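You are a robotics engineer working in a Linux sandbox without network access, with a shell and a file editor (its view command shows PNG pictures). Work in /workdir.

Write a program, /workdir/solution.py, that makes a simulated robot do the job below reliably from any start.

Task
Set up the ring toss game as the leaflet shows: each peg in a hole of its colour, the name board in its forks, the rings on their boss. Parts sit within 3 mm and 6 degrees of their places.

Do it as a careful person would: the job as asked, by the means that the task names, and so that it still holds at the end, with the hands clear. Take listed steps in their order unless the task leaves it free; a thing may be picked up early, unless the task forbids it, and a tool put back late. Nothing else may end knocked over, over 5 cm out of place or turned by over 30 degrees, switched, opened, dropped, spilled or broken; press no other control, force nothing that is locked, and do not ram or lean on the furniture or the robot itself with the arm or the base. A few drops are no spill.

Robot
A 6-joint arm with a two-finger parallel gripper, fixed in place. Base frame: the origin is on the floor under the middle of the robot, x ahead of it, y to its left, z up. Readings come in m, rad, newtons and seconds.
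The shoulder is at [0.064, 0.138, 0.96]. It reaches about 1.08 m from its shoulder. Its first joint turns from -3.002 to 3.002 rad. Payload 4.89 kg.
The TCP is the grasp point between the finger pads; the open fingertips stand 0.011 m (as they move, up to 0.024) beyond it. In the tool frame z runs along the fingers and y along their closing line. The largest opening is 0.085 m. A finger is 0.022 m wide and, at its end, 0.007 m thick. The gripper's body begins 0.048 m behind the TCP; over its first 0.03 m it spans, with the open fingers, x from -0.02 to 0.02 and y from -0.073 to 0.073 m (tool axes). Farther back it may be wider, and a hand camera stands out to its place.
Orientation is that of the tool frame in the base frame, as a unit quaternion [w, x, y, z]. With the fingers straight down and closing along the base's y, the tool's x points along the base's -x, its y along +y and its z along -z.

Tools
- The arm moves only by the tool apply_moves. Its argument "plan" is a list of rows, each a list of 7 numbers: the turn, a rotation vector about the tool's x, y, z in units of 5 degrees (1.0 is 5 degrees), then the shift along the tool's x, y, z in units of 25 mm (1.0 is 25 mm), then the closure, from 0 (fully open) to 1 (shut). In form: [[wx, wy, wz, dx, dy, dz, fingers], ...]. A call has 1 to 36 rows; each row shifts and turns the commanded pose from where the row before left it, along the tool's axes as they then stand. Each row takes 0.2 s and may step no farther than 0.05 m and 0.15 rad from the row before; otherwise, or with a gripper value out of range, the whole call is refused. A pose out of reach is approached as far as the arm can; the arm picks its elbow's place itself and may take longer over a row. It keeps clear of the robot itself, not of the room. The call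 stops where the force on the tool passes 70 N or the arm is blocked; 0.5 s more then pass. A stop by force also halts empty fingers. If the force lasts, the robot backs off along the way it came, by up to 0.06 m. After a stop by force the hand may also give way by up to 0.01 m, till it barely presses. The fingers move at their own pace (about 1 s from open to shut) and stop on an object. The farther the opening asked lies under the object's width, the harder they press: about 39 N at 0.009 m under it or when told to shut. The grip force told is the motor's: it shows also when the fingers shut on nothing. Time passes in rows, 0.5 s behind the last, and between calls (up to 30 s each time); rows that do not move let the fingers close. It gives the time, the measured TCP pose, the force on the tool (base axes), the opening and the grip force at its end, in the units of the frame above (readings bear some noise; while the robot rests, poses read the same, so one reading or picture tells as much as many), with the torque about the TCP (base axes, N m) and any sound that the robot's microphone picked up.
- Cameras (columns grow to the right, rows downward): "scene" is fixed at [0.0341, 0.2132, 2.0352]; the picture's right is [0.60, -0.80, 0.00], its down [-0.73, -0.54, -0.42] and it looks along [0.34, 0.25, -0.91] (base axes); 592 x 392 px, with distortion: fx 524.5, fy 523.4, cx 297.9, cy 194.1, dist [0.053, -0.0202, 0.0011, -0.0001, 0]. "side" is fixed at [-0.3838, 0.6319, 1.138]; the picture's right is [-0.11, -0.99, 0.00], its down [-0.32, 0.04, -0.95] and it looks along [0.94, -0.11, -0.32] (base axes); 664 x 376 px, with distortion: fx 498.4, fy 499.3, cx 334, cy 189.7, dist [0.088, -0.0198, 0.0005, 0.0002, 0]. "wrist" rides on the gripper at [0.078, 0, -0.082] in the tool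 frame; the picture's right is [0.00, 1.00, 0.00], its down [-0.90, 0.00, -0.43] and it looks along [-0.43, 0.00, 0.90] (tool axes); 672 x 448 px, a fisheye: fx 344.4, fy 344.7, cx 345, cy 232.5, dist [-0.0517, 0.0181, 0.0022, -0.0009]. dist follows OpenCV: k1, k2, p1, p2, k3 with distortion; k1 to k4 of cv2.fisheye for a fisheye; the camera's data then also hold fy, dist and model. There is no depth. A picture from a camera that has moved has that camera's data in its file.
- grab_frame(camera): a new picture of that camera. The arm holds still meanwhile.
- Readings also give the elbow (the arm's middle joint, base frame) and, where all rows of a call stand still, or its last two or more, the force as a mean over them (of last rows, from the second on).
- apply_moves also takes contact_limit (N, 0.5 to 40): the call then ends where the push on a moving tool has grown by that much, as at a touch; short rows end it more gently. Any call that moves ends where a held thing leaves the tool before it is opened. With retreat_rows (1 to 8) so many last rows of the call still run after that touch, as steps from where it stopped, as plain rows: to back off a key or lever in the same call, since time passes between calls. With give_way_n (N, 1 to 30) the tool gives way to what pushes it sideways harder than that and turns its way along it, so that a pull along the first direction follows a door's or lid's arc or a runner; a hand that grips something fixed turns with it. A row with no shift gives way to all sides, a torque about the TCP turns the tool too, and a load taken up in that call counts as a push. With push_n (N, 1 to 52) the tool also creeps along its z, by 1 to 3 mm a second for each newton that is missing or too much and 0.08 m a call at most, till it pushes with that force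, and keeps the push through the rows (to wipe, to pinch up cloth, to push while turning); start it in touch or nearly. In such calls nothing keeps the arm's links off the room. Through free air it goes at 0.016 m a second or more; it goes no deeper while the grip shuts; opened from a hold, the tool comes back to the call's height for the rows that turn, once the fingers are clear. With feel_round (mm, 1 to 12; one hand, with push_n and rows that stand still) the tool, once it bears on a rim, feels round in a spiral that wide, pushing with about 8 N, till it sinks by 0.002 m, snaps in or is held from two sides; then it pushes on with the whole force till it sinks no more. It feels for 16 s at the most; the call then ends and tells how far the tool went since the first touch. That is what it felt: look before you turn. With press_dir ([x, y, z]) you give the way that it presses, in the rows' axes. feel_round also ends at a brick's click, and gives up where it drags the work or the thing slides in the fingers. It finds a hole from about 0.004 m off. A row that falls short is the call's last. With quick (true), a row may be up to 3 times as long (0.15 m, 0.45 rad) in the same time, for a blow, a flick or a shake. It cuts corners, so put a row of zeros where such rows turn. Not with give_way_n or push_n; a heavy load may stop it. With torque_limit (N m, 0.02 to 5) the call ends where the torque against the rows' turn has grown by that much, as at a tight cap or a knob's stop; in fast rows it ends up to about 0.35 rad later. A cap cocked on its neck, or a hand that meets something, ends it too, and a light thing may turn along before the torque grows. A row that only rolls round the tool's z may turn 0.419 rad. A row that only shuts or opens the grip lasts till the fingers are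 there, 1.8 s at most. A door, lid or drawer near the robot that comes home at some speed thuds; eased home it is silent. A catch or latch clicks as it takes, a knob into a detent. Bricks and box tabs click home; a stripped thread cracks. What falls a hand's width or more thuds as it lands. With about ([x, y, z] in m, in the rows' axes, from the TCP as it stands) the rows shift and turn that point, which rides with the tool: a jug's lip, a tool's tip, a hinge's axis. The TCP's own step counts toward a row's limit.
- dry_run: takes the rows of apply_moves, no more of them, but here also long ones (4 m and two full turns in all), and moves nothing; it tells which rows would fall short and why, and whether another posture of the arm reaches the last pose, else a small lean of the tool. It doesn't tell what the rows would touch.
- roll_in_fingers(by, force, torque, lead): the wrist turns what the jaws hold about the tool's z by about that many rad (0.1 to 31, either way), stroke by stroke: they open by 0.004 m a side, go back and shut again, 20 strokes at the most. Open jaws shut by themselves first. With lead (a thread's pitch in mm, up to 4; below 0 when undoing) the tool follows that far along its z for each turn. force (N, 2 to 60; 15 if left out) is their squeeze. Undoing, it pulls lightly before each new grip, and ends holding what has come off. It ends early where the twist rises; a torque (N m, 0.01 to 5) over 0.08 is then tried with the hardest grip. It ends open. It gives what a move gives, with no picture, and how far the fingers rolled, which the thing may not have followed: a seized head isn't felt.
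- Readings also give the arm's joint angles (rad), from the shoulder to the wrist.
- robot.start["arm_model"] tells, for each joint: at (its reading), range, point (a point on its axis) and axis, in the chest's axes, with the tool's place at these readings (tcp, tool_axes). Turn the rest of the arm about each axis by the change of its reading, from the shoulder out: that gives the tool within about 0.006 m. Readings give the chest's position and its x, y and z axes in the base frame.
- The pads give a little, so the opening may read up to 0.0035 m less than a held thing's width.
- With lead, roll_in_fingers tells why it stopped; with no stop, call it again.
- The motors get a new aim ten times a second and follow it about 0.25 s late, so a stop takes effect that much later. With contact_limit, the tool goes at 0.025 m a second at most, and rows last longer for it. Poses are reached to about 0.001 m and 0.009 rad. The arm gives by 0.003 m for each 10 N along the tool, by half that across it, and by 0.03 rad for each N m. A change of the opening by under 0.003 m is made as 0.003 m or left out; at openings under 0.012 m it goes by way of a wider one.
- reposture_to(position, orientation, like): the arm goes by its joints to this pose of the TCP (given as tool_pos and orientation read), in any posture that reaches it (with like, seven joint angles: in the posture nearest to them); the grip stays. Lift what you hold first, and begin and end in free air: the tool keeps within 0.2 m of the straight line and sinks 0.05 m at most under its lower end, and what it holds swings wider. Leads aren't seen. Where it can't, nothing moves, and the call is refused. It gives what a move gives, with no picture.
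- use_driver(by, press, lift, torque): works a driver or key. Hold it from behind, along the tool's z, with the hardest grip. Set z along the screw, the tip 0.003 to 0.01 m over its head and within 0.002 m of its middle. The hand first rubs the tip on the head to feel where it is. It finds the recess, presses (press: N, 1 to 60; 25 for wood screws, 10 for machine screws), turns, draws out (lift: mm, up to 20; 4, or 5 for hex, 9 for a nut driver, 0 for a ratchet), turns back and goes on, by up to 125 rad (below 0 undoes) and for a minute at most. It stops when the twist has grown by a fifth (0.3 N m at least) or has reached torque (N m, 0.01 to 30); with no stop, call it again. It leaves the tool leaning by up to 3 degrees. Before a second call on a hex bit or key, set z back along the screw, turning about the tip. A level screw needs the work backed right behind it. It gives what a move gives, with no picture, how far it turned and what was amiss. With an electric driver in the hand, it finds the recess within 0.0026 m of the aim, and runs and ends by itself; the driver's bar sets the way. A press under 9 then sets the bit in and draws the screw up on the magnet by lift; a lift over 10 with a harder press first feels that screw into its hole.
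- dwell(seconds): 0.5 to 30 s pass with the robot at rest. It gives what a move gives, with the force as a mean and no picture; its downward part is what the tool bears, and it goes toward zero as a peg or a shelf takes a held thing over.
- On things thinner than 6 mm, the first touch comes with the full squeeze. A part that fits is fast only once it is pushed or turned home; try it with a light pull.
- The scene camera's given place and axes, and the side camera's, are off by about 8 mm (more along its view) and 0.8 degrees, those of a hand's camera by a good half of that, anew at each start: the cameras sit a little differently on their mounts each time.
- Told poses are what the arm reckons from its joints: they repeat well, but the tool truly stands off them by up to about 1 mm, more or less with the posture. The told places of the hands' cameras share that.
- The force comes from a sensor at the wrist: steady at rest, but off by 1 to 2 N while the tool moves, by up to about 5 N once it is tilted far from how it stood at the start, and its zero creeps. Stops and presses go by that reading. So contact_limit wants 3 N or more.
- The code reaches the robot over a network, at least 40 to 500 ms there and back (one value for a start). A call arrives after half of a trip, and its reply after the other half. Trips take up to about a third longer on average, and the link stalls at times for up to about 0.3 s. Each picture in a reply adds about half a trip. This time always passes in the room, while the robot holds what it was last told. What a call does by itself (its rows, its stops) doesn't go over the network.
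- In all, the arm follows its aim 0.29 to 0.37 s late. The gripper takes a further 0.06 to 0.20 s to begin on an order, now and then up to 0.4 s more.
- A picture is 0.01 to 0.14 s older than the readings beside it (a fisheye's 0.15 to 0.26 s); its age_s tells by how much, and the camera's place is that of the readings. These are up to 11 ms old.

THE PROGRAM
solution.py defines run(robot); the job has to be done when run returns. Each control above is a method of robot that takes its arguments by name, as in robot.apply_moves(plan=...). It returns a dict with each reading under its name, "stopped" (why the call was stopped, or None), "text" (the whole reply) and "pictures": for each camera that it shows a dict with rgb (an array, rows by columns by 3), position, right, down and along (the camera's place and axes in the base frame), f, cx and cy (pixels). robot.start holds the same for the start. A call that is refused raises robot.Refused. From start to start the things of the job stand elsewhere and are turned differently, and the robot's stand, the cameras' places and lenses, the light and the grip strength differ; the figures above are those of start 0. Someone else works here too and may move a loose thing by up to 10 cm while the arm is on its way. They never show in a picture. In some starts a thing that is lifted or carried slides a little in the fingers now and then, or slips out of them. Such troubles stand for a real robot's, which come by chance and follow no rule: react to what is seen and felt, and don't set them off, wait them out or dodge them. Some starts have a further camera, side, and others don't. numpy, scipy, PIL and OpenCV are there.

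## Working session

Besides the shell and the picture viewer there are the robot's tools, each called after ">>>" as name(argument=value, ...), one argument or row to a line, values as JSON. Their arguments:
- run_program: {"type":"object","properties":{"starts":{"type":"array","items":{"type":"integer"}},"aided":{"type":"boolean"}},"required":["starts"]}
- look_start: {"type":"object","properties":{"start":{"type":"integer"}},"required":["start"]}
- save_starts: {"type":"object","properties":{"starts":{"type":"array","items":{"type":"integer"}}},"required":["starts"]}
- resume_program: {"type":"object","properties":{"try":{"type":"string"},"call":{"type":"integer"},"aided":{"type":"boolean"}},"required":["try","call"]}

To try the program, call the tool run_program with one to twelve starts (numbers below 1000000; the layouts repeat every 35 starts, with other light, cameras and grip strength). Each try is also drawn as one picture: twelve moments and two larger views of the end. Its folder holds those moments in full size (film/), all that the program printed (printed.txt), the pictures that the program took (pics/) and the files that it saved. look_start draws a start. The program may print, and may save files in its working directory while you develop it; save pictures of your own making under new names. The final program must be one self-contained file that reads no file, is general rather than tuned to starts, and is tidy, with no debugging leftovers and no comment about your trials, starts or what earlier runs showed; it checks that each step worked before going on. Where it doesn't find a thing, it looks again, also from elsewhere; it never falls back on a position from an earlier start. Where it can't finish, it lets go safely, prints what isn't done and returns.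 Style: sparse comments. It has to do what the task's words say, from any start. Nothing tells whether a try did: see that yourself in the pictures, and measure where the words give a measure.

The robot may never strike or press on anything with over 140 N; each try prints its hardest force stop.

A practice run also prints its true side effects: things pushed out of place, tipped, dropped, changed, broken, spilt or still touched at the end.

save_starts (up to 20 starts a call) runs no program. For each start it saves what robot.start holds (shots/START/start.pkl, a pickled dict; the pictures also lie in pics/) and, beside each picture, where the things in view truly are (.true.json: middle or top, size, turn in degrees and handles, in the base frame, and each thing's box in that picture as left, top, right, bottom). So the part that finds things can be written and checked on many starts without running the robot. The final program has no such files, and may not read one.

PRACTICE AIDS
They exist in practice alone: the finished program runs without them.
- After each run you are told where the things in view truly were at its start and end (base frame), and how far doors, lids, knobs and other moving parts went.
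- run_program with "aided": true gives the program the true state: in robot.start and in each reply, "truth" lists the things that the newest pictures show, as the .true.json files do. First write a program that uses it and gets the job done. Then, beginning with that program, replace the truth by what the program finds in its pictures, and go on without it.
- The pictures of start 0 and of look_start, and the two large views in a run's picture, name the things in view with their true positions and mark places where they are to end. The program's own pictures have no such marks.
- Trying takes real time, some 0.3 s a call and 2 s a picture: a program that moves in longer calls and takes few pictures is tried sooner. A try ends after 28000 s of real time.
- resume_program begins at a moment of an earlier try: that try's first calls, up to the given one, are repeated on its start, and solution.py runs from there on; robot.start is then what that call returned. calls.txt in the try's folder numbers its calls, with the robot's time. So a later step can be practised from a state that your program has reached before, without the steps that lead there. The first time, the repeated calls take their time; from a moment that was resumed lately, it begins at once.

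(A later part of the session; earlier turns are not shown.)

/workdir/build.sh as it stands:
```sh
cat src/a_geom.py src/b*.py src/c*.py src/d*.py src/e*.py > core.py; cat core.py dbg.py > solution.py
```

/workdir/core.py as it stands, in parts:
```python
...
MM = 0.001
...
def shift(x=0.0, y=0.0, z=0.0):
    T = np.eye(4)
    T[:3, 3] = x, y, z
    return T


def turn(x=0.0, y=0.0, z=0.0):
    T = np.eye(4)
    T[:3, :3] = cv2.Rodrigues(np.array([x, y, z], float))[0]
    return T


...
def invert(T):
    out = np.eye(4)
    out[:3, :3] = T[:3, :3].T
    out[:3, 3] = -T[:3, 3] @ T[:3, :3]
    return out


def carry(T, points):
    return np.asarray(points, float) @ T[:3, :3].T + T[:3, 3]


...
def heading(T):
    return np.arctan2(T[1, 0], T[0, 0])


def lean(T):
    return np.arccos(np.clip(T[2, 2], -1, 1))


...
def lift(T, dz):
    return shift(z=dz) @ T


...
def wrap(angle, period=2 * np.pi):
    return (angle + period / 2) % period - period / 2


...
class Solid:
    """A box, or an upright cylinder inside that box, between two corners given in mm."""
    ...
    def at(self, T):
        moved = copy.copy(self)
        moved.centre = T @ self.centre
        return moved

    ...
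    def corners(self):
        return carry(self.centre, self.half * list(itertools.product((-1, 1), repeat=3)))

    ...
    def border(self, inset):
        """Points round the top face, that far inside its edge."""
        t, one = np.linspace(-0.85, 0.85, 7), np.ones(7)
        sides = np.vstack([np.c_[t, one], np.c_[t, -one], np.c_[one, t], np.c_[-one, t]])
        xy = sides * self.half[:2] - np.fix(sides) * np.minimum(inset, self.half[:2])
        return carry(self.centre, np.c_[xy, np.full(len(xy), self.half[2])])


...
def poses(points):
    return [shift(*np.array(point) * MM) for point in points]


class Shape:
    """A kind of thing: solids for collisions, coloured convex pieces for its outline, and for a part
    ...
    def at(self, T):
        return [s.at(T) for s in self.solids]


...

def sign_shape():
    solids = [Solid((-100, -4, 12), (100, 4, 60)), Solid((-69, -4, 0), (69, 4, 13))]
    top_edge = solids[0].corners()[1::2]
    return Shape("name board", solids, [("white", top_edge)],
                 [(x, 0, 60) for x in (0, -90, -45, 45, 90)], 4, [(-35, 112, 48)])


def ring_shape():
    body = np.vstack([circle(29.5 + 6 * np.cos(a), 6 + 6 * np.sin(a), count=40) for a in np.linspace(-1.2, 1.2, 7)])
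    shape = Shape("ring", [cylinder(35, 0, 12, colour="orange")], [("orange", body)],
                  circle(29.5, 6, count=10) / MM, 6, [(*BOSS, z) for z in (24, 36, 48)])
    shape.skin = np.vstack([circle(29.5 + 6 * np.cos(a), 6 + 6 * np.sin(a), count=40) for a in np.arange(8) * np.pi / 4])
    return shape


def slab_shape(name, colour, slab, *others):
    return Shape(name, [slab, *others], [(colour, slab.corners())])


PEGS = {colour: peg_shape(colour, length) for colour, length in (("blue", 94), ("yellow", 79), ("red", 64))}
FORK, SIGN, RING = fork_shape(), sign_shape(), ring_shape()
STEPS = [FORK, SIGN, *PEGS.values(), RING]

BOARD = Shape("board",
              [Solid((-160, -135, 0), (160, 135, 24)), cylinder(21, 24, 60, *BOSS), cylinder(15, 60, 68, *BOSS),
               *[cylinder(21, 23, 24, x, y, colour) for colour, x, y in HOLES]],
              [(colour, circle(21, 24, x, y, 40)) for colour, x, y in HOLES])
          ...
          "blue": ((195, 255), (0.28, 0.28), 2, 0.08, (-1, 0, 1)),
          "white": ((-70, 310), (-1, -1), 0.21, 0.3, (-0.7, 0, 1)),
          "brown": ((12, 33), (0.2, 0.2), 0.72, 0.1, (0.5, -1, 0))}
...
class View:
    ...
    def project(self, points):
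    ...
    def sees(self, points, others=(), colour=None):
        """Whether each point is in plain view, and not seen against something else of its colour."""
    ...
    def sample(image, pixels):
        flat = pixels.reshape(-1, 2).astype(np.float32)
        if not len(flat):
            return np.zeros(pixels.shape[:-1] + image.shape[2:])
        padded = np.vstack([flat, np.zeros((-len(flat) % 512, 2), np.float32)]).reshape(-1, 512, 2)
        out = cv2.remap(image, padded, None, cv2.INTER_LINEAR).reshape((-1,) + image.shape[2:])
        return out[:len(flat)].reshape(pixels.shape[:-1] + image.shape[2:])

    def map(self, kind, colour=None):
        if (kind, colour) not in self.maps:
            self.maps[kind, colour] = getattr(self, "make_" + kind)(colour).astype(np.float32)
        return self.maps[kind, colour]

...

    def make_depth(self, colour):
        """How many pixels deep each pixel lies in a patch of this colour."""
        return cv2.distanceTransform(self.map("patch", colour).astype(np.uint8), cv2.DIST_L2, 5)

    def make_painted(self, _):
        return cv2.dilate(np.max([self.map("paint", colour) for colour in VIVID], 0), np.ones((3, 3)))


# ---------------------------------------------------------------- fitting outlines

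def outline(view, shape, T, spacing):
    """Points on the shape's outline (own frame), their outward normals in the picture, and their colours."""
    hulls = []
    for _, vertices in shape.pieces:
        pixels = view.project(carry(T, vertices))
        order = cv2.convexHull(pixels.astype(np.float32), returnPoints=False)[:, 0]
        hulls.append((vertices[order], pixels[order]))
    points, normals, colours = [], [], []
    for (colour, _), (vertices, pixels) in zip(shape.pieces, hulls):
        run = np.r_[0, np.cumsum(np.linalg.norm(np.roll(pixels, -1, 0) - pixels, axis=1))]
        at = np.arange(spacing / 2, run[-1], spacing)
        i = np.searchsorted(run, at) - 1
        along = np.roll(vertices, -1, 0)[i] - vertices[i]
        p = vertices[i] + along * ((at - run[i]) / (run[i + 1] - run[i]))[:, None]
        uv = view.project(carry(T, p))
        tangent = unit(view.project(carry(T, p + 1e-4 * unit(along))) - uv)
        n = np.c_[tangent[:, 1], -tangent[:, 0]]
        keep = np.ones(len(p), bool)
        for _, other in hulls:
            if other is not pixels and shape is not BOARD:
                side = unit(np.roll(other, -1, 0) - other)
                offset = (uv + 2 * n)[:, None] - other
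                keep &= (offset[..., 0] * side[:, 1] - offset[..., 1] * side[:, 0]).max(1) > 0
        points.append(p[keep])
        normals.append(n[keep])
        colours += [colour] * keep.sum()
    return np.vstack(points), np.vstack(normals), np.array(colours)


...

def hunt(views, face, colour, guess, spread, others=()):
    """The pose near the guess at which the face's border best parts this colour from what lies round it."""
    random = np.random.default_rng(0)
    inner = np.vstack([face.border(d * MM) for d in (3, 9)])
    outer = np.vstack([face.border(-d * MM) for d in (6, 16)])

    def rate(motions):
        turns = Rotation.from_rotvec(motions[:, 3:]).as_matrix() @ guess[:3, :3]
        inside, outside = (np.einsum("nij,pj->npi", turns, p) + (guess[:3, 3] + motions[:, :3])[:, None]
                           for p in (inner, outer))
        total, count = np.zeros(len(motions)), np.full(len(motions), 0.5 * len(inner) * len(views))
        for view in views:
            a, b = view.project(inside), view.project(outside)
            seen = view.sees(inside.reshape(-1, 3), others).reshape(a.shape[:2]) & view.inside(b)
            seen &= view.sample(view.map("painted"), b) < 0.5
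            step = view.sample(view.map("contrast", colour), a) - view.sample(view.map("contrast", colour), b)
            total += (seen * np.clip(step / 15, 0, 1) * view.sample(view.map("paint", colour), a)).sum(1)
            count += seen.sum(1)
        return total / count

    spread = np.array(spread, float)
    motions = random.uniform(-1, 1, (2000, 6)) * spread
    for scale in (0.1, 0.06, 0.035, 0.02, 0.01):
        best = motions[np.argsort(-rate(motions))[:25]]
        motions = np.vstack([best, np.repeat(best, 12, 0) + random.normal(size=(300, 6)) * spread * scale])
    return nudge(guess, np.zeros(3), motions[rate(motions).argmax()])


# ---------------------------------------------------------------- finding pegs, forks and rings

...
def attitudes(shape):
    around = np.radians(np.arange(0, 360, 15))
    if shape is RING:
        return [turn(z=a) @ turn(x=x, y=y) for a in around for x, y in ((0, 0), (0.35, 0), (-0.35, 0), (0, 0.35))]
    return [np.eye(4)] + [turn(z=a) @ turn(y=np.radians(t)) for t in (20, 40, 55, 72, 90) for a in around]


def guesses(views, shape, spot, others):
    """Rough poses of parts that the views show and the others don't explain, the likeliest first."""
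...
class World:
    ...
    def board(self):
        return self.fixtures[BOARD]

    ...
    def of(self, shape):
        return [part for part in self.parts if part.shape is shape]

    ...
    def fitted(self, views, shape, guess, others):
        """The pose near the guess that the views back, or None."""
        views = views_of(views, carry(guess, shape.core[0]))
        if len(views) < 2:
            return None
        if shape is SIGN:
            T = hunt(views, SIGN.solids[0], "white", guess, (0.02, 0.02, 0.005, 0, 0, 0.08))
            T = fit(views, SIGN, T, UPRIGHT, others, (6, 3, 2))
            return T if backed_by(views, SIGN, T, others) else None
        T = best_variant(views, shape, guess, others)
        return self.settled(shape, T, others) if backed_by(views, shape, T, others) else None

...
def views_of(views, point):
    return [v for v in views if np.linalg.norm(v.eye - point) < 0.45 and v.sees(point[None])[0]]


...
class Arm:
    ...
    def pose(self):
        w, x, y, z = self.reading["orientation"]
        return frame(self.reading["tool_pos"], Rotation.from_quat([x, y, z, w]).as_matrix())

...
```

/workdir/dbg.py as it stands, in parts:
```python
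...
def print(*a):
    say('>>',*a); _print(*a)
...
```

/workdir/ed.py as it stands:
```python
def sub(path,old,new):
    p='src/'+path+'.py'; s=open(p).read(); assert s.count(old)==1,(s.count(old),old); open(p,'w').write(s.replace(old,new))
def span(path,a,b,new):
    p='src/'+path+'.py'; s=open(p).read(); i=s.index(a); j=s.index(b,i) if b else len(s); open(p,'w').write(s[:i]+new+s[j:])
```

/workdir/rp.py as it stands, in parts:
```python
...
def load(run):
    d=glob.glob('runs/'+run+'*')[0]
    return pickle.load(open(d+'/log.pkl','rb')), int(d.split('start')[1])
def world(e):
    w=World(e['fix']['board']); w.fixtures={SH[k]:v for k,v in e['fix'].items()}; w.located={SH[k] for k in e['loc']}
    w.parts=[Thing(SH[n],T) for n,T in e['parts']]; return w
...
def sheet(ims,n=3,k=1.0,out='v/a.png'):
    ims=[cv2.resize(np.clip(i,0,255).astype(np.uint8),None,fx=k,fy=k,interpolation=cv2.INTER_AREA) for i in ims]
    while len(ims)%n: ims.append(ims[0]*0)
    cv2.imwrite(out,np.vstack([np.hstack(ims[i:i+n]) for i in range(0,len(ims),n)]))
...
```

View /workdir/v/a.png

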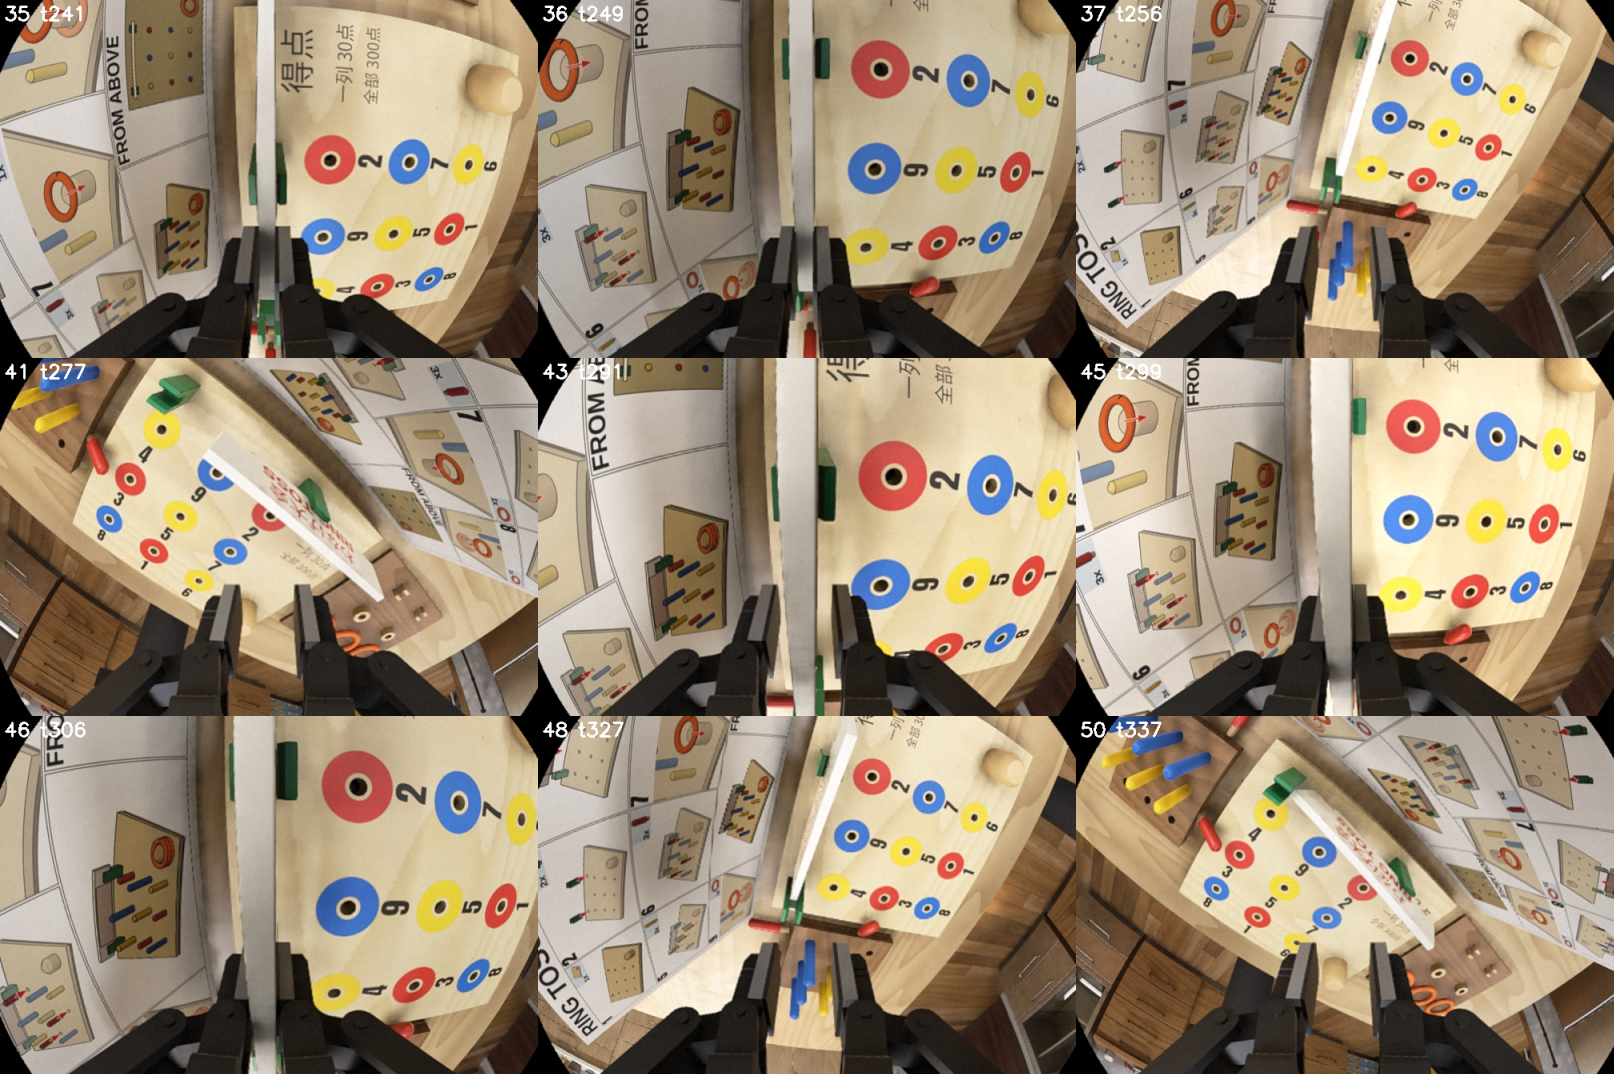

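```bash
cd /workdir && export OMP_NUM_THREADS=1 && cp -r src src_v14 && cat > e2.py <<'E'
from ed import *
span('b1_model','def sign_shape','def ring_shape','''def sign_shape():
    solids = [Solid((-100, -4, 12), (100, 4, 60)), Solid((-69, -4, 0), (69, 4, 13))]
    shape = Shape("name board", solids, [("white", solids[0].corners()[1::2])],
                  [(x, 0, 60) for x in (0, -90, -45, 45, 90)], 4, [(-35, 112, 48)])
    shape.face = solids[0]
    return shape


def sign_side(side):
    """One printed side of the name board."""
    shape = Shape(SIGN.name, SIGN.solids, [("white", s.corners()[s.corners()[:, 1] * side > 0]) for s in SIGN.solids],
                  [(x, 4 * side, z) for x in (0, -90, -45, 45, 90) for z in (20, 52)], 4)
    shape.face = Solid((-100, -24, 0), (100, 24, 4)).at(shift(z=36 * MM) @ turn(x=-side * np.pi / 2))
    return shape


def aspect(shape, T, eye):
    """What shows of a part: of the name board only what faces up is bright enough."""
    if shape is not SIGN or abs(T[2, 2]) > 0.7:
        return shape
    return SIGN_SIDES[int(carry(invert(T), eye)[1] > 0)]


''')
sub('b1_model','''STEPS = [FORK''','''SIGN_SIDES = [sign_side(-1), sign_side(1)]
STEPS = [FORK''')
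sub('b3_fit','''    hulls = []
    for _, vertices in shape.pieces:''','''    hulls, shape = [], aspect(shape, T, view.eye)
    for _, vertices in shape.pieces:''')
span('b4_find','def hunt','# ---------------------------------------------------------------- finding pegs','''def border_contrast(views, face, colour, poses, others=()):
    """From 0 to 1 for each pose, how well the face's border parts this colour from what lies round it."""
    inside, outside = (np.einsum("nij,pj->npi", poses[:, :3, :3], np.vstack([face.border(d * MM) for d in insets]))
                       + poses[:, None, :3, 3] for insets in ((3, 9), (-6, -16)))
    total, count = np.zeros(len(poses)), np.full(len(poses), 0.5 * inside.shape[1] * len(views))
    for view in views:
        a, b = view.project(inside), view.project(outside)
        seen = view.sees(inside.reshape(-1, 3), others).reshape(a.shape[:2]) & view.inside(b)
        seen &= view.sample(view.map("painted"), b) < 0.5
        step = view.sample(view.map("contrast", colour), a) - view.sample(view.map("contrast", colour), b)
        total += (seen * np.clip(step / 15, 0, 1) * view.sample(view.map("paint", colour), a)).sum(1)
        count += seen.sum(1)
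    return total / count


def hunt(views, face, colour, guess, spread, others=()):
    """The pose with the best border contrast, within a spread of shifts and turns along the face's axes."""
    random, spread, middle = np.random.default_rng(0), np.array(spread, float), guess @ face.centre

    def moved(motions):
        steps = np.tile(np.eye(4), (len(motions), 1, 1))
        steps[:, :3, :3], steps[:, :3, 3] = Rotation.from_rotvec(motions[:, 3:]).as_matrix(), motions[:, :3]
        return middle @ steps @ invert(face.centre)

    motions = random.uniform(-1, 1, (2000, 6)) * spread
    for scale in (0.2, 0.1, 0.06, 0.035, 0.02, 0.01):
        best = motions[np.argsort(-border_contrast(views, face, colour, moved(motions), others))[:25]]
        motions = np.vstack([best, np.repeat(best, 12, 0) + random.normal(size=(300, 6)) * spread * scale])
    return moved(best)[0]


''')
sub('b4_find','''    if shape is RING:
        return [turn(z=a)''','''    if shape is SIGN:
        return [turn(z=a) @ turn(y=y) for a in np.radians(np.arange(0, 180, 5)) for y in (0, -0.12, 0.12, -0.3, 0.3)]
    if shape is RING:
        return [turn(z=a)''')
E
python e2.py && sh build.sh && cat > t32.py <<'E'
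from rp import *
import time
def cases():
    for s in (18,25,29,31,33,5):
        L,_=load('016_start%d'%s); n=len(L)
        for a in (n-12,n-8,n-4): yield s,L,list(range(a,a+4))
    L,_=load('016_start21')
    for idx in ([37,38,39],[40,41],[48,49,50]): yield 21,L,idx
def truth(L,idx):
    return [x for i in idx for x in L[i]['truth'] if x['name']=='name board']
if __name__=='__main__':
  for s,L,idx in cases():
    t=truth(L,idx)
    if len(t)<2: continue
    x=t[-1]; c=np.array(x['centre']); w=world(L[idx[0]]); w.parts=[p for p in w.parts if p.shape is not SIGN]
    V=[view(L[i]) for i in idx]; oth=w.solids(); t0=time.time()
    spot=np.mean([v.eye+v.pose[:3,2]*0.28 for v in V],0); spot[2]=w.table
    G=list(itertools.islice(guesses(V,SIGN,spot,oth),3))
    print(s,idx[0],len(views_of(V,c)),'true',(carry(invert(w.board),c)*1000).round(),x['tilt'],x['yaw'],'|',[((carry(invert(w.board),carry(g,SIGN.core[0]))*1000).round().tolist(),round(np.degrees(wrap(heading(g),np.pi))),round(np.degrees(lean(g)))) for g in G],'%.1fs'%(time.time()-t0))
E
python t32.py
```

```text
18 35 4 true [207. 139.  23.] 119 -46.0 | [([221.0, 145.0, 13.0], -45, 7), ([206.0, 140.0, 22.0], -40, 0), ([216.0, 151.0, 13.0], -40, 7)] 2.3s
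18 39 3 true [207. 139.  23.] 119 -46.0 | [([216.0, 142.0, 19.0], -50, 0), ([216.0, 146.0, 16.0], -45, 7), ([216.0, 153.0, 13.0], -40, 7)] 1.8s
18 43 1 true [207. 139.  23.] 119 -46.0 | [([149.0, 124.0, 43.0], -30, 17), ([158.0, 126.0, 43.0], -50, 0), ([159.0, 126.0, 43.0], -45, 7)] 1.3s
25 35 4 true [215. 107.  54.] 0 -42.0 | [([208.0, 110.0, 79.0], -40, 0), ([220.0, 108.0, 82.0], -40, 0), ([219.0, 108.0, 85.0], -40, 0)] 2.8s
25 39 4 true [215. 107.  54.] 0 -42.0 | [([239.0, 219.0, 43.0], 60, 7), ([241.0, 221.0, 40.0], 55, 7), ([228.0, 220.0, 46.0], 75, 0)] 1.0s
25 43 1 true [215. 107.  54.] 0 -42.0 | [([-138.0, 137.0, 67.0], 75, 7), ([-128.0, 121.0, 82.0], 75, 17), ([-127.0, 117.0, 85.0], 65, 7)] 1.4s
29 37 4 true [ -7. 112.  76.] 21 -43.0 | [([-30.0, 181.0, 4.0], -45, 0), ([-34.0, 180.0, 7.0], -45, 0), ([-52.0, 182.0, 4.0], -45, 0)] 3.0s
29 41 3 true [ -6. 112.  76.] 21 -43.0 | [([35.0, -120.0, 25.0], -50, 0), ([-14.0, -53.0, 67.0], -25, 7), ([-34.0, -112.0, 25.0], -50, 0)] 2.9s
29 45 0 true [ -6. 112.  76.] 21 -43.0 | [([-120.0, -34.0, 58.0], 45, 17), ([-113.0, -35.0, 58.0], 50, 17), ([-122.0, -33.0, 61.0], 50, 17)] 2.2s
31 37 4 true [261. 111.  21.] 109 -46.0 | [([256.0, 101.0, 34.0], -45, 0), ([253.0, 103.0, 31.0], -45, 7), ([253.0, 103.0, 31.0], -40, 0)] 1.8s
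31 41 4 true [261. 111.  21.] 109 -46.0 | [([260.0, 101.0, 25.0], -40, 0), ([267.0, 105.0, 13.0], -45, 7), ([259.0, 104.0, 19.0], -35, 7)] 1.8s
31 45 3 true [261. 111.  21.] 109 -46.0 | [([258.0, 116.0, 31.0], -50, 0), ([252.0, 117.0, 37.0], -50, 7), ([258.0, 113.0, 37.0], -50, 0)] 1.8s
33 35 4 true [295. 133.  37.] 0 -45.0 | [([295.0, 134.0, 67.0], -45, 0), ([155.0, 294.0, 13.0], 80, 7), ([181.0, 276.0, 43.0], 80, 17)] 2.5s
33 39 4 true [295. 133.  37.] 0 -45.0 | [([299.0, 135.0, 67.0], -45, 0), ([288.0, 132.0, 70.0], -45, 0), ([292.0, 131.0, 73.0], -45, 0)] 0.9s
33 43 3 true [295. 133.  37.] 0 -45.0 | [([291.0, 134.0, 67.0], -45, 0), ([304.0, 134.0, 64.0], -45, 0), ([154.0, 293.0, 4.0], 70, 0)] 2.0s
5 35 4 true [206. 149.  19.] 120 -46.0 | [([199.0, 153.0, 13.0], -40, 7), ([205.0, 156.0, 7.0], -45, 0), ([201.0, 150.0, 19.0], -40, 7)] 2.0s
5 39 1 true [206. 149.  19.] 120 -46.0 | [([-132.0, 128.0, 91.0], -85, 7), ([-132.0, 128.0, 91.0], -80, 17), ([-133.0, 123.0, 97.0], -85, 7)] 3.0s
5 43 3 true [206. 149.  19.] 120 -46.0 | [([184.0, 156.0, 13.0], -50, 7), ([213.0, 139.0, 31.0], -40, 7), ([182.0, 164.0, 4.0], -45, 0)] 1.9s
21 37 3 true [ 39. 112.  90.] 0 -44.0 | [([30.0, -35.0, 34.0], -25, 7), ([33.0, -34.0, 37.0], -25, 7), ([25.0, -36.0, 52.0], -25, 7)] 2.3s
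21 40 2 true [ 39. 112.  90.] 0 -44.0 | [([22.0, -13.0, 55.0], -30, 17), ([22.0, -13.0, 55.0], -25, 17), ([19.0, -8.0, 61.0], -30, 17)] 1.7s
21 48 3 true [ -5. 113.  77.] 21 -44.0 | [([-5.0, -43.0, 52.0], -30, 17), ([30.0, -34.0, 34.0], -25, 7), ([30.0, -34.0, 34.0], -20, 7)] 2.3s
```

```bash
cd /workdir && export OMP_NUM_THREADS=1 && cat > t33.py <<'E'
from rp import *
for d in sorted(glob.glob('runs/01[2346]*')):
    L,s=load(d[5:]); a=[];b=[];t=[]
    for e in L[7:40]:
        if not e['parts']: continue
        w=world(e); v=view(e); hsv=v.map('hsv')
        for p in w.of(SIGN):
            P=carry(p.pose,SIGN.core); P=P[v.sees(P)&(np.linalg.norm(P-v.eye,axis=1)<0.4)]
            a+=list(v.sample(hsv,v.project(P)))
        P=carry(w.board,[(x,y,0.024) for x in(-.07,0,.08,.14) for y in (-.045,.03,.09)]); P=P[v.sees(P,w.solids(BOARD))]; b+=list(v.sample(hsv,v.project(P)))
    a,b=np.array(a),np.array(b)
    print(d[5:],'sign S',np.percentile(a[:,1],[10,50,90]).round(2),'V',np.percentile(a[:,2],[10,50]).round(2),'board S',np.percentile(b[:,1],[3,10,50]).round(2),'V',np.percentile(b[:,2],[50,90]).round(2))
E
python t33.py
```

```text
012_start0 sign S [0.04 0.07 0.11] V [0.76 0.85] board S [0.19 0.23 0.29] V [0.79 0.87]
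012_start1 sign S [0.04 0.05 0.08] V [0.89 0.95] board S [0.05 0.11 0.23] V [0.91 0.98]
013_start13 sign S [0.01 0.01 0.03] V [0.89 0.93] board S [0.06 0.08 0.15] V [0.91 0.97]
013_start15 sign S [0.02 0.03 0.05] V [0.81 0.93] board S [0.03 0.06 0.12] V [0.88 0.97]
013_start20 sign S [0.03 0.04 0.06] V [0.88 0.95] board S [0.08 0.1  0.15] V [0.88 0.95]
013_start22 sign S [0.06 0.09 0.11] V [0.82 0.92] board S [0.21 0.23 0.27] V [0.88 0.95]
013_start27 sign S [0.06 0.08 0.12] V [0.94 0.99] board S [0.1  0.2  0.28] V [0.94 0.99]
013_start34 sign S [0.02 0.07 0.15] V [0.87 0.94] board S [0.16 0.18 0.24] V [0.93 1.  ]
013_start4 sign S [0.06 0.09 0.17] V [0.87 0.99] board S [0.2  0.21 0.28] V [0.94 1.  ]
013_start9 sign S [0.   0.01 0.03] V [0.84 0.93] board S [0.07 0.1  0.17] V [0.87 0.96]
014_start10 sign S [0.05 0.09 0.13] V [0.91 0.96] board S [0.18 0.21 0.27] V [0.94 0.99]
014_start13 sign S [0.   0.01 0.03] V [0.86 0.92] board S [0.06 0.09 0.16] V [0.9  0.96]
014_start14 sign S [0.02 0.05 0.1 ] V [0.9  0.98] board S [0.13 0.16 0.21] V [0.96 1.  ]
014_start2 sign S [0.04 0.09 0.15] V [0.83 0.95] board S [0.13 0.2  0.28] V [0.92 1.  ]
014_start20 sign S [0.03 0.04 0.06] V [0.86 0.94] board S [0.08 0.1  0.14] V [0.88 0.96]
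014_start3 sign S [0.02 0.13 0.15] V [0.87 0.97] board S [0.2  0.24 0.3 ] V [0.93 1.  ]
014_start4 sign S [0.06 0.1  0.14] V [0.91 0.99] board S [0.17 0.22 0.29] V [0.94 1.  ]
014_start8 sign S [0.   0.   0.04] V [1. 1.] board S [0.   0.04 0.2 ] V [1. 1.]
016_start17 sign S [0.05 0.07 0.1 ] V [0.9  0.93] board S [0.13 0.17 0.22] V [0.95 1.  ]
016_start18 sign S [0.13 0.16 0.2 ] V [0.76 0.85] board S [0.16 0.22 0.33] V [0.84 0.93]
016_start21 sign S [0.02 0.06 0.26] V [0.57 0.94] board S [0.11 0.14 0.22] V [0.92 0.99]
016_start25 sign S [0.04 0.06 0.08] V [0.87 0.91] board S [0.12 0.19 0.26] V [0.89 0.96]
016_start29 sign S [0.01 0.04 0.08] V [0.81 0.91] board S [0.09 0.12 0.22] V [0.91 0.96]
016_start31 sign S [0.02 0.04 0.08] V [0.8  0.91] board S [0.09 0.14 0.22] V [0.88 0.92]
016_start33 sign S [0.06 0.08 0.1 ] V [0.88 0.9 ] board S [0.07 0.1  0.27] V [0.91 0.96]
016_start5 sign S [0.11 0.12 0.15] V [0.89 0.96] board S [0.11 0.17 0.27] V [0.95 1.  ]
```

```bash
cd /workdir && export OMP_NUM_THREADS=1 && cat > e3.py <<'E'
from ed import *
span('b2_view','    def make_depth','    def make_painted','''    def make_depth(self, colour):
        """How many pixels deep each pixel lies in a patch of this colour."""
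        patch = self.map("patch", colour)
        if colour == "white":  # pale wood passes for white, but doesn't stand out from what lies round it
            level = self.map("contrast", colour)
            around = cv2.medianBlur(np.clip(level[::4, ::4] + 128, 0, 255).astype(np.uint8), 63) - 128.0
            above = level > cv2.resize(around, level.shape[::-1]) + 10
            patch = patch * cv2.morphologyEx(above.astype(np.uint8), cv2.MORPH_CLOSE, np.ones((9, 9)))
        return cv2.distanceTransform(patch.astype(np.uint8), cv2.DIST_L2, 5)

''')
sub('b2_view','(-1, -1), 0.21, 0.3','(-1, -1), 0.25, 0.3')
E
python e3.py && sh build.sh && python t32.py && cat > t34.py <<'E'
from rp import *
ims=[]
for run,idx in (('016_start29',[37,38,39]),('016_start21',[37,40,50]),('016_start18',[35,37,38]),('014_start8',[28,29,34])):
    L,_=load(run)
    for i in idx:
        v=view(L[i]); im=v.rgb[...,::-1].copy(); im[v.map('depth','white')>0]*=(1,0.3,1); ims.append(im)
sheet(ims,3,0.66)
E
python t34.py
```

```text
18 35 4 true [207. 139.  23.] 119 -46.0 | [([206.0, 142.0, 19.0], -50, 7), ([202.0, 140.0, 25.0], -50, 0), ([202.0, 140.0, 25.0], -50, 7)] 2.1s
18 39 3 true [207. 139.  23.] 119 -46.0 | [([217.0, 125.0, 43.0], -35, 17), ([206.0, 144.0, 22.0], -45, 7), ([210.0, 140.0, 22.0], -50, 0)] 1.8s
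18 43 1 true [207. 139.  23.] 119 -46.0 | [([120.0, 162.0, 97.0], -15, 17), ([127.0, 158.0, 82.0], -10, 17), ([122.0, 157.0, 88.0], -10, 17)] 2.3s
25 35 4 true [215. 107.  54.] 0 -42.0 | [([210.0, 110.0, 79.0], -40, 0), ([219.0, 108.0, 85.0], -40, 0), ([217.0, 109.0, 79.0], -45, 7)] 3.1s
25 39 4 true [215. 107.  54.] 0 -42.0 | [([228.0, 201.0, 40.0], 30, 17), ([229.0, 211.0, 31.0], 55, 17), ([213.0, 218.0, 28.0], 85, 7)] 1.5s
25 43 1 true [215. 107.  54.] 0 -42.0 | [([49.0, -1.0, 61.0], -45, 17), ([46.0, -2.0, 52.0], -50, 17), ([8.0, -7.0, 88.0], -55, 0)] 3.0s
29 37 4 true [ -7. 112.  76.] 21 -43.0 | [([18.0, -66.0, 25.0], 0, 0), ([71.0, -24.0, 52.0], -20, 17), ([-32.0, 181.0, 4.0], -45, 0)] 2.9s
29 41 3 true [ -6. 112.  76.] 21 -43.0 | [([-13.0, -87.0, 52.0], -70, 17), ([-6.0, -103.0, 43.0], -50, 7), ([80.0, 5.0, 64.0], 15, 0)] 2.8s
29 45 0 true [ -6. 112.  76.] 21 -43.0 | [([-100.0, -21.0, 46.0], 20, 7), ([-152.0, -9.0, 31.0], 50, 0), ([-100.0, -21.0, 46.0], 15, 7)] 2.5s
31 37 4 true [261. 111.  21.] 109 -46.0 | [([131.0, 56.0, 28.0], 0, 0), ([254.0, 104.0, 40.0], -45, 0), ([251.0, 108.0, 31.0], -40, 7)] 1.8s
31 41 4 true [261. 111.  21.] 109 -46.0 | [([257.0, 106.0, 31.0], -35, 0), ([254.0, 107.0, 31.0], -35, 7), ([267.0, 115.0, 16.0], -45, 7)] 1.9s
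31 45 3 true [261. 111.  21.] 109 -46.0 | [([251.0, 117.0, 37.0], -50, 7), ([259.0, 115.0, 31.0], -50, 0), ([260.0, 112.0, 28.0], -50, 7)] 2.1s
33 35 4 true [295. 133.  37.] 0 -45.0 | [([300.0, 134.0, 67.0], -45, 0), ([286.0, 134.0, 67.0], -45, 0), ([180.0, 280.0, 4.0], 55, 0)] 2.7s
33 39 4 true [295. 133.  37.] 0 -45.0 | [([294.0, 134.0, 67.0], -45, 0), ([297.0, 131.0, 73.0], -45, 0), ([295.0, 135.0, 67.0], -45, 7)] 1.3s
33 43 3 true [295. 133.  37.] 0 -45.0 | [([291.0, 133.0, 67.0], -45, 0), ([161.0, 271.0, 13.0], 65, 7), ([164.0, 279.0, 4.0], 55, 0)] 2.4s
5 35 4 true [206. 149.  19.] 120 -46.0 | [([203.0, 152.0, 13.0], -40, 7), ([219.0, 150.0, 16.0], -45, 0), ([201.0, 152.0, 13.0], -55, 7)] 2.2s
5 39 1 true [206. 149.  19.] 120 -46.0 | [([-39.0, -112.0, 25.0], -55, 0), ([144.0, 134.0, 34.0], -25, 17), ([-42.0, -112.0, 25.0], -50, 0)] 3.3s
5 43 3 true [206. 149.  19.] 120 -46.0 | [([211.0, 136.0, 34.0], -40, 7), ([213.0, 145.0, 22.0], -45, 0), ([214.0, 139.0, 31.0], -30, 17)] 2.0s
21 37 3 true [ 39. 112.  90.] 0 -44.0 | [([62.0, -12.0, 43.0], 0, 0), ([45.0, -39.0, 25.0], 0, 0), ([24.0, -42.0, 25.0], -25, 0)] 2.4s
21 40 2 true [ 39. 112.  90.] 0 -44.0 | [([81.0, -1.0, 28.0], -5, 0), ([62.0, 22.0, 61.0], 15, 17), ([91.0, 18.0, 61.0], 5, 17)] 1.7s
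21 48 3 true [ -5. 113.  77.] 21 -44.0 | [([33.0, -33.0, 37.0], -5, 7), ([32.0, -35.0, 34.0], 0, 7), ([24.0, -39.0, 34.0], -35, 7)] 2.4s
```

View /workdir/v/a.png

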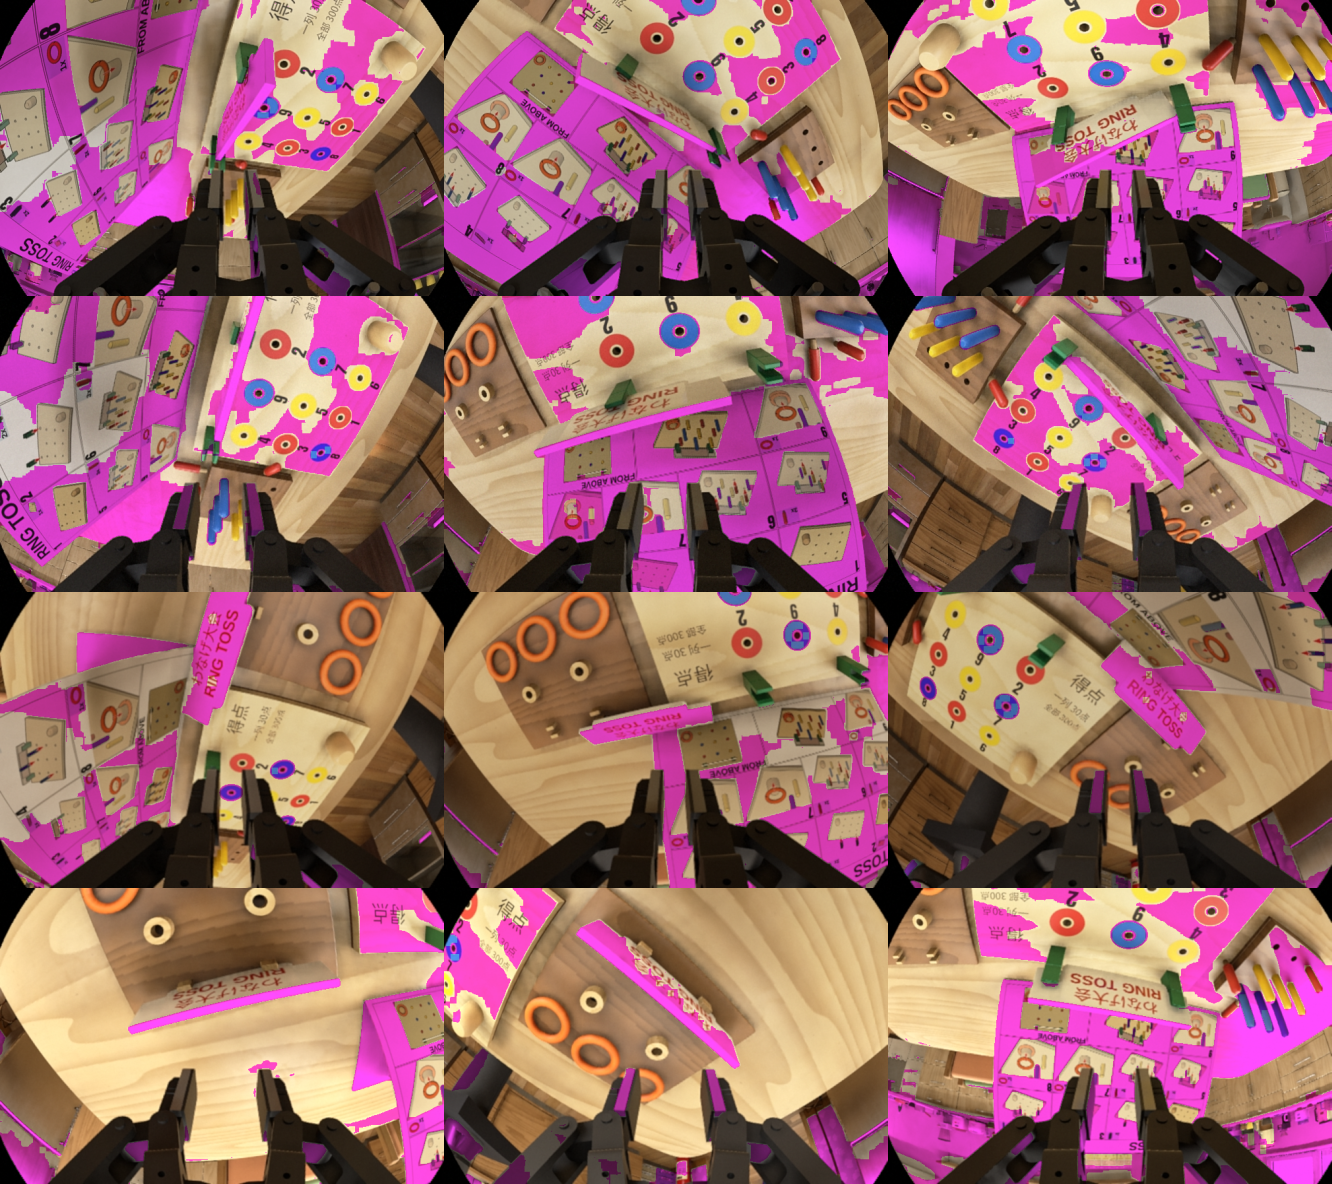

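```bash
cd /workdir && export OMP_NUM_THREADS=1 && cat > e4.py <<'E'
from ed import *
span('b2_view','    def make_depth','    def make_painted','''    def make_depth(self, colour):
        """How many pixels deep each pixel lies in a patch of this colour."""
        return cv2.distanceTransform(self.map("patch", colour).astype(np.uint8), cv2.DIST_L2, 5)

''')
sub('b4_find','''    if shape is SIGN:
        return [turn(z=a) @ turn(y=y) for a in np.radians(np.arange(0, 180, 5)) for y in (0, -0.12, 0.12, -0.3, 0.3)]
''','')
sub('b4_find','def hunt(views, face, colour, guess, spread, others=()):','def hunt(views, face, colour, guess, spread, count=2000):')
sub('b4_find','(2000, 6)','(count, 6)')
sub('b4_find','moved(motions), others))','moved(motions)))')
sub('b4_find','def border_contrast(views, face, colour, poses, others=()):','def border_contrast(views, face, colour, poses):')
sub('b4_find','view.sees(inside.reshape(-1, 3), others)','view.sees(inside.reshape(-1, 3))')
E
python e4.py && sh build.sh && cat > t35.py <<'E'
from t32 import *
N=int(sys.argv[1])
for s,L,idx in cases():
    t=truth(L,idx)
    if len(t)<2: continue
    x=t[-1]; c=np.array(x['centre']); w=world(L[idx[0]]); w.parts=[p for p in w.parts if p.shape is not SIGN]
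    V=views_of([view(L[i]) for i in idx],c); oth=w.solids(); t0=time.time()
    if len(V)<2 or (idx[0]!=len(L)-12 and s!=21): continue
    g=shift(*c[:2]+(0.03,-0.01),w.table)@turn(z=heading(w.board)+0.05)
    out=[]
    for sh,G,sp in ((SIGN,lift(g,0.03),(0.1,0.06,0.035,0,0.4,0.2)),(SIGN_SIDES[1],g@shift(0,0.036,0.02)@turn(x=np.pi/2),(0.1,0.07,0.02,0.8,0.2,0.3))):
        T=hunt(V,sh.face,'white',G,sp,N); r=border_contrast(V,sh.face,'white',T[None])[0]
        out.append('%.2f %s y%d t%d'%(r,((carry(invert(w.board),carry(T,(0,0,.03)))-carry(invert(w.board),c))*1000).round(),np.degrees(wrap(heading(T),np.pi)),np.degrees(lean(T))))
    print(s,idx[0],len(V),'true',x['tilt'],x['yaw'],'|',' | '.join(out),'%.1fs'%(time.time()-t0),flush=True)
E
python t35.py 2000 > o1.txt & python t35.py 12000 > o2.txt; wait; cat o1.txt; echo; cat o2.txt
```

```text
18 35 4 true 119 -46.0 | 0.34 [-38. -10.   8.] y-51 t15 | 0.50 [-1.  7. -4.] y-48 t64 0.7s
25 35 4 true 0 -42.0 | 0.63 [-1. -0.  1.] y-41 t0 | 0.27 [62. 93. -7.] y-42 t134 0.7s
29 37 4 true 21 -43.0 | 0.45 [17. -2.  8.] y-43 t19 | 0.36 [-17.  89. -44.] y-43 t137 0.7s
31 37 4 true 109 -46.0 | 0.41 [-38.  10.   3.] y-38 t13 | 0.59 [1. 5. 2.] y-47 t106 0.7s
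33 35 4 true 0 -45.0 | 0.61 [1. 2. 0.] y-44 t2 | 0.22 [-34.  73.  15.] y-52 t147 0.7s
5 35 4 true 120 -46.0 | 0.34 [  6. -21. -10.] y-37 t11 | 0.54 [ 0.  5. -4.] y-47 t70 0.7s
21 37 3 true 0 -44.0 | 0.58 [-3. -1.  0.] y-43 t0 | 0.42 [-48.  78. -57.] y-43 t98 0.5s
21 40 2 true 0 -44.0 | 0.65 [ 4.  1. -3.] y-44 t0 | 0.41 [-47.  77. -59.] y-43 t114 0.4s
21 48 3 true 21 -44.0 | 0.55 [ 0.  3. -6.] y-45 t21 | 0.39 [ -3.  77. -44.] y-43 t101 0.5s

18 35 4 true 119 -46.0 | 0.38 [-36. -18.  -4.] y-44 t9 | 0.49 [ 1.  6. -3.] y-46 t63 2.5s
25 35 4 true 0 -42.0 | 0.63 [ 1.  1. -1.] y-42 t0 | 0.28 [ 63.  98. -14.] y-38 t128 2.5s
29 37 4 true 21 -43.0 | 0.48 [1. 1. 1.] y-41 t19 | 0.36 [-14.  89. -40.] y-45 t129 2.6s
31 37 4 true 109 -46.0 | 0.39 [  4.  -4. -11.] y-52 t19 | 0.58 [ 1.  2. -5.] y-45 t99 2.3s
33 35 4 true 0 -45.0 | 0.64 [-2.  1. -1.] y-45 t0 | 0.21 [-37.  92.  -3.] y-38 t133 2.3s
5 35 4 true 120 -46.0 | 0.34 [  8. -23.   5.] y-54 t14 | 0.54 [  1.   9. -10.] y-45 t72 2.4s
21 37 3 true 0 -44.0 | 0.59 [-0.  2. -3.] y-44 t0 | 0.41 [-51.  78. -55.] y-44 t106 1.8s
21 40 2 true 0 -44.0 | 0.65 [ 4.  0. -1.] y-44 t0 | 0.42 [-48.  72. -48.] y-43 t133 1.4s
21 48 3 true 21 -44.0 | 0.57 [-4.  2. -3.] y-44 t21 | 0.39 [ -2.  77. -43.] y-43 t104 1.7s
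```

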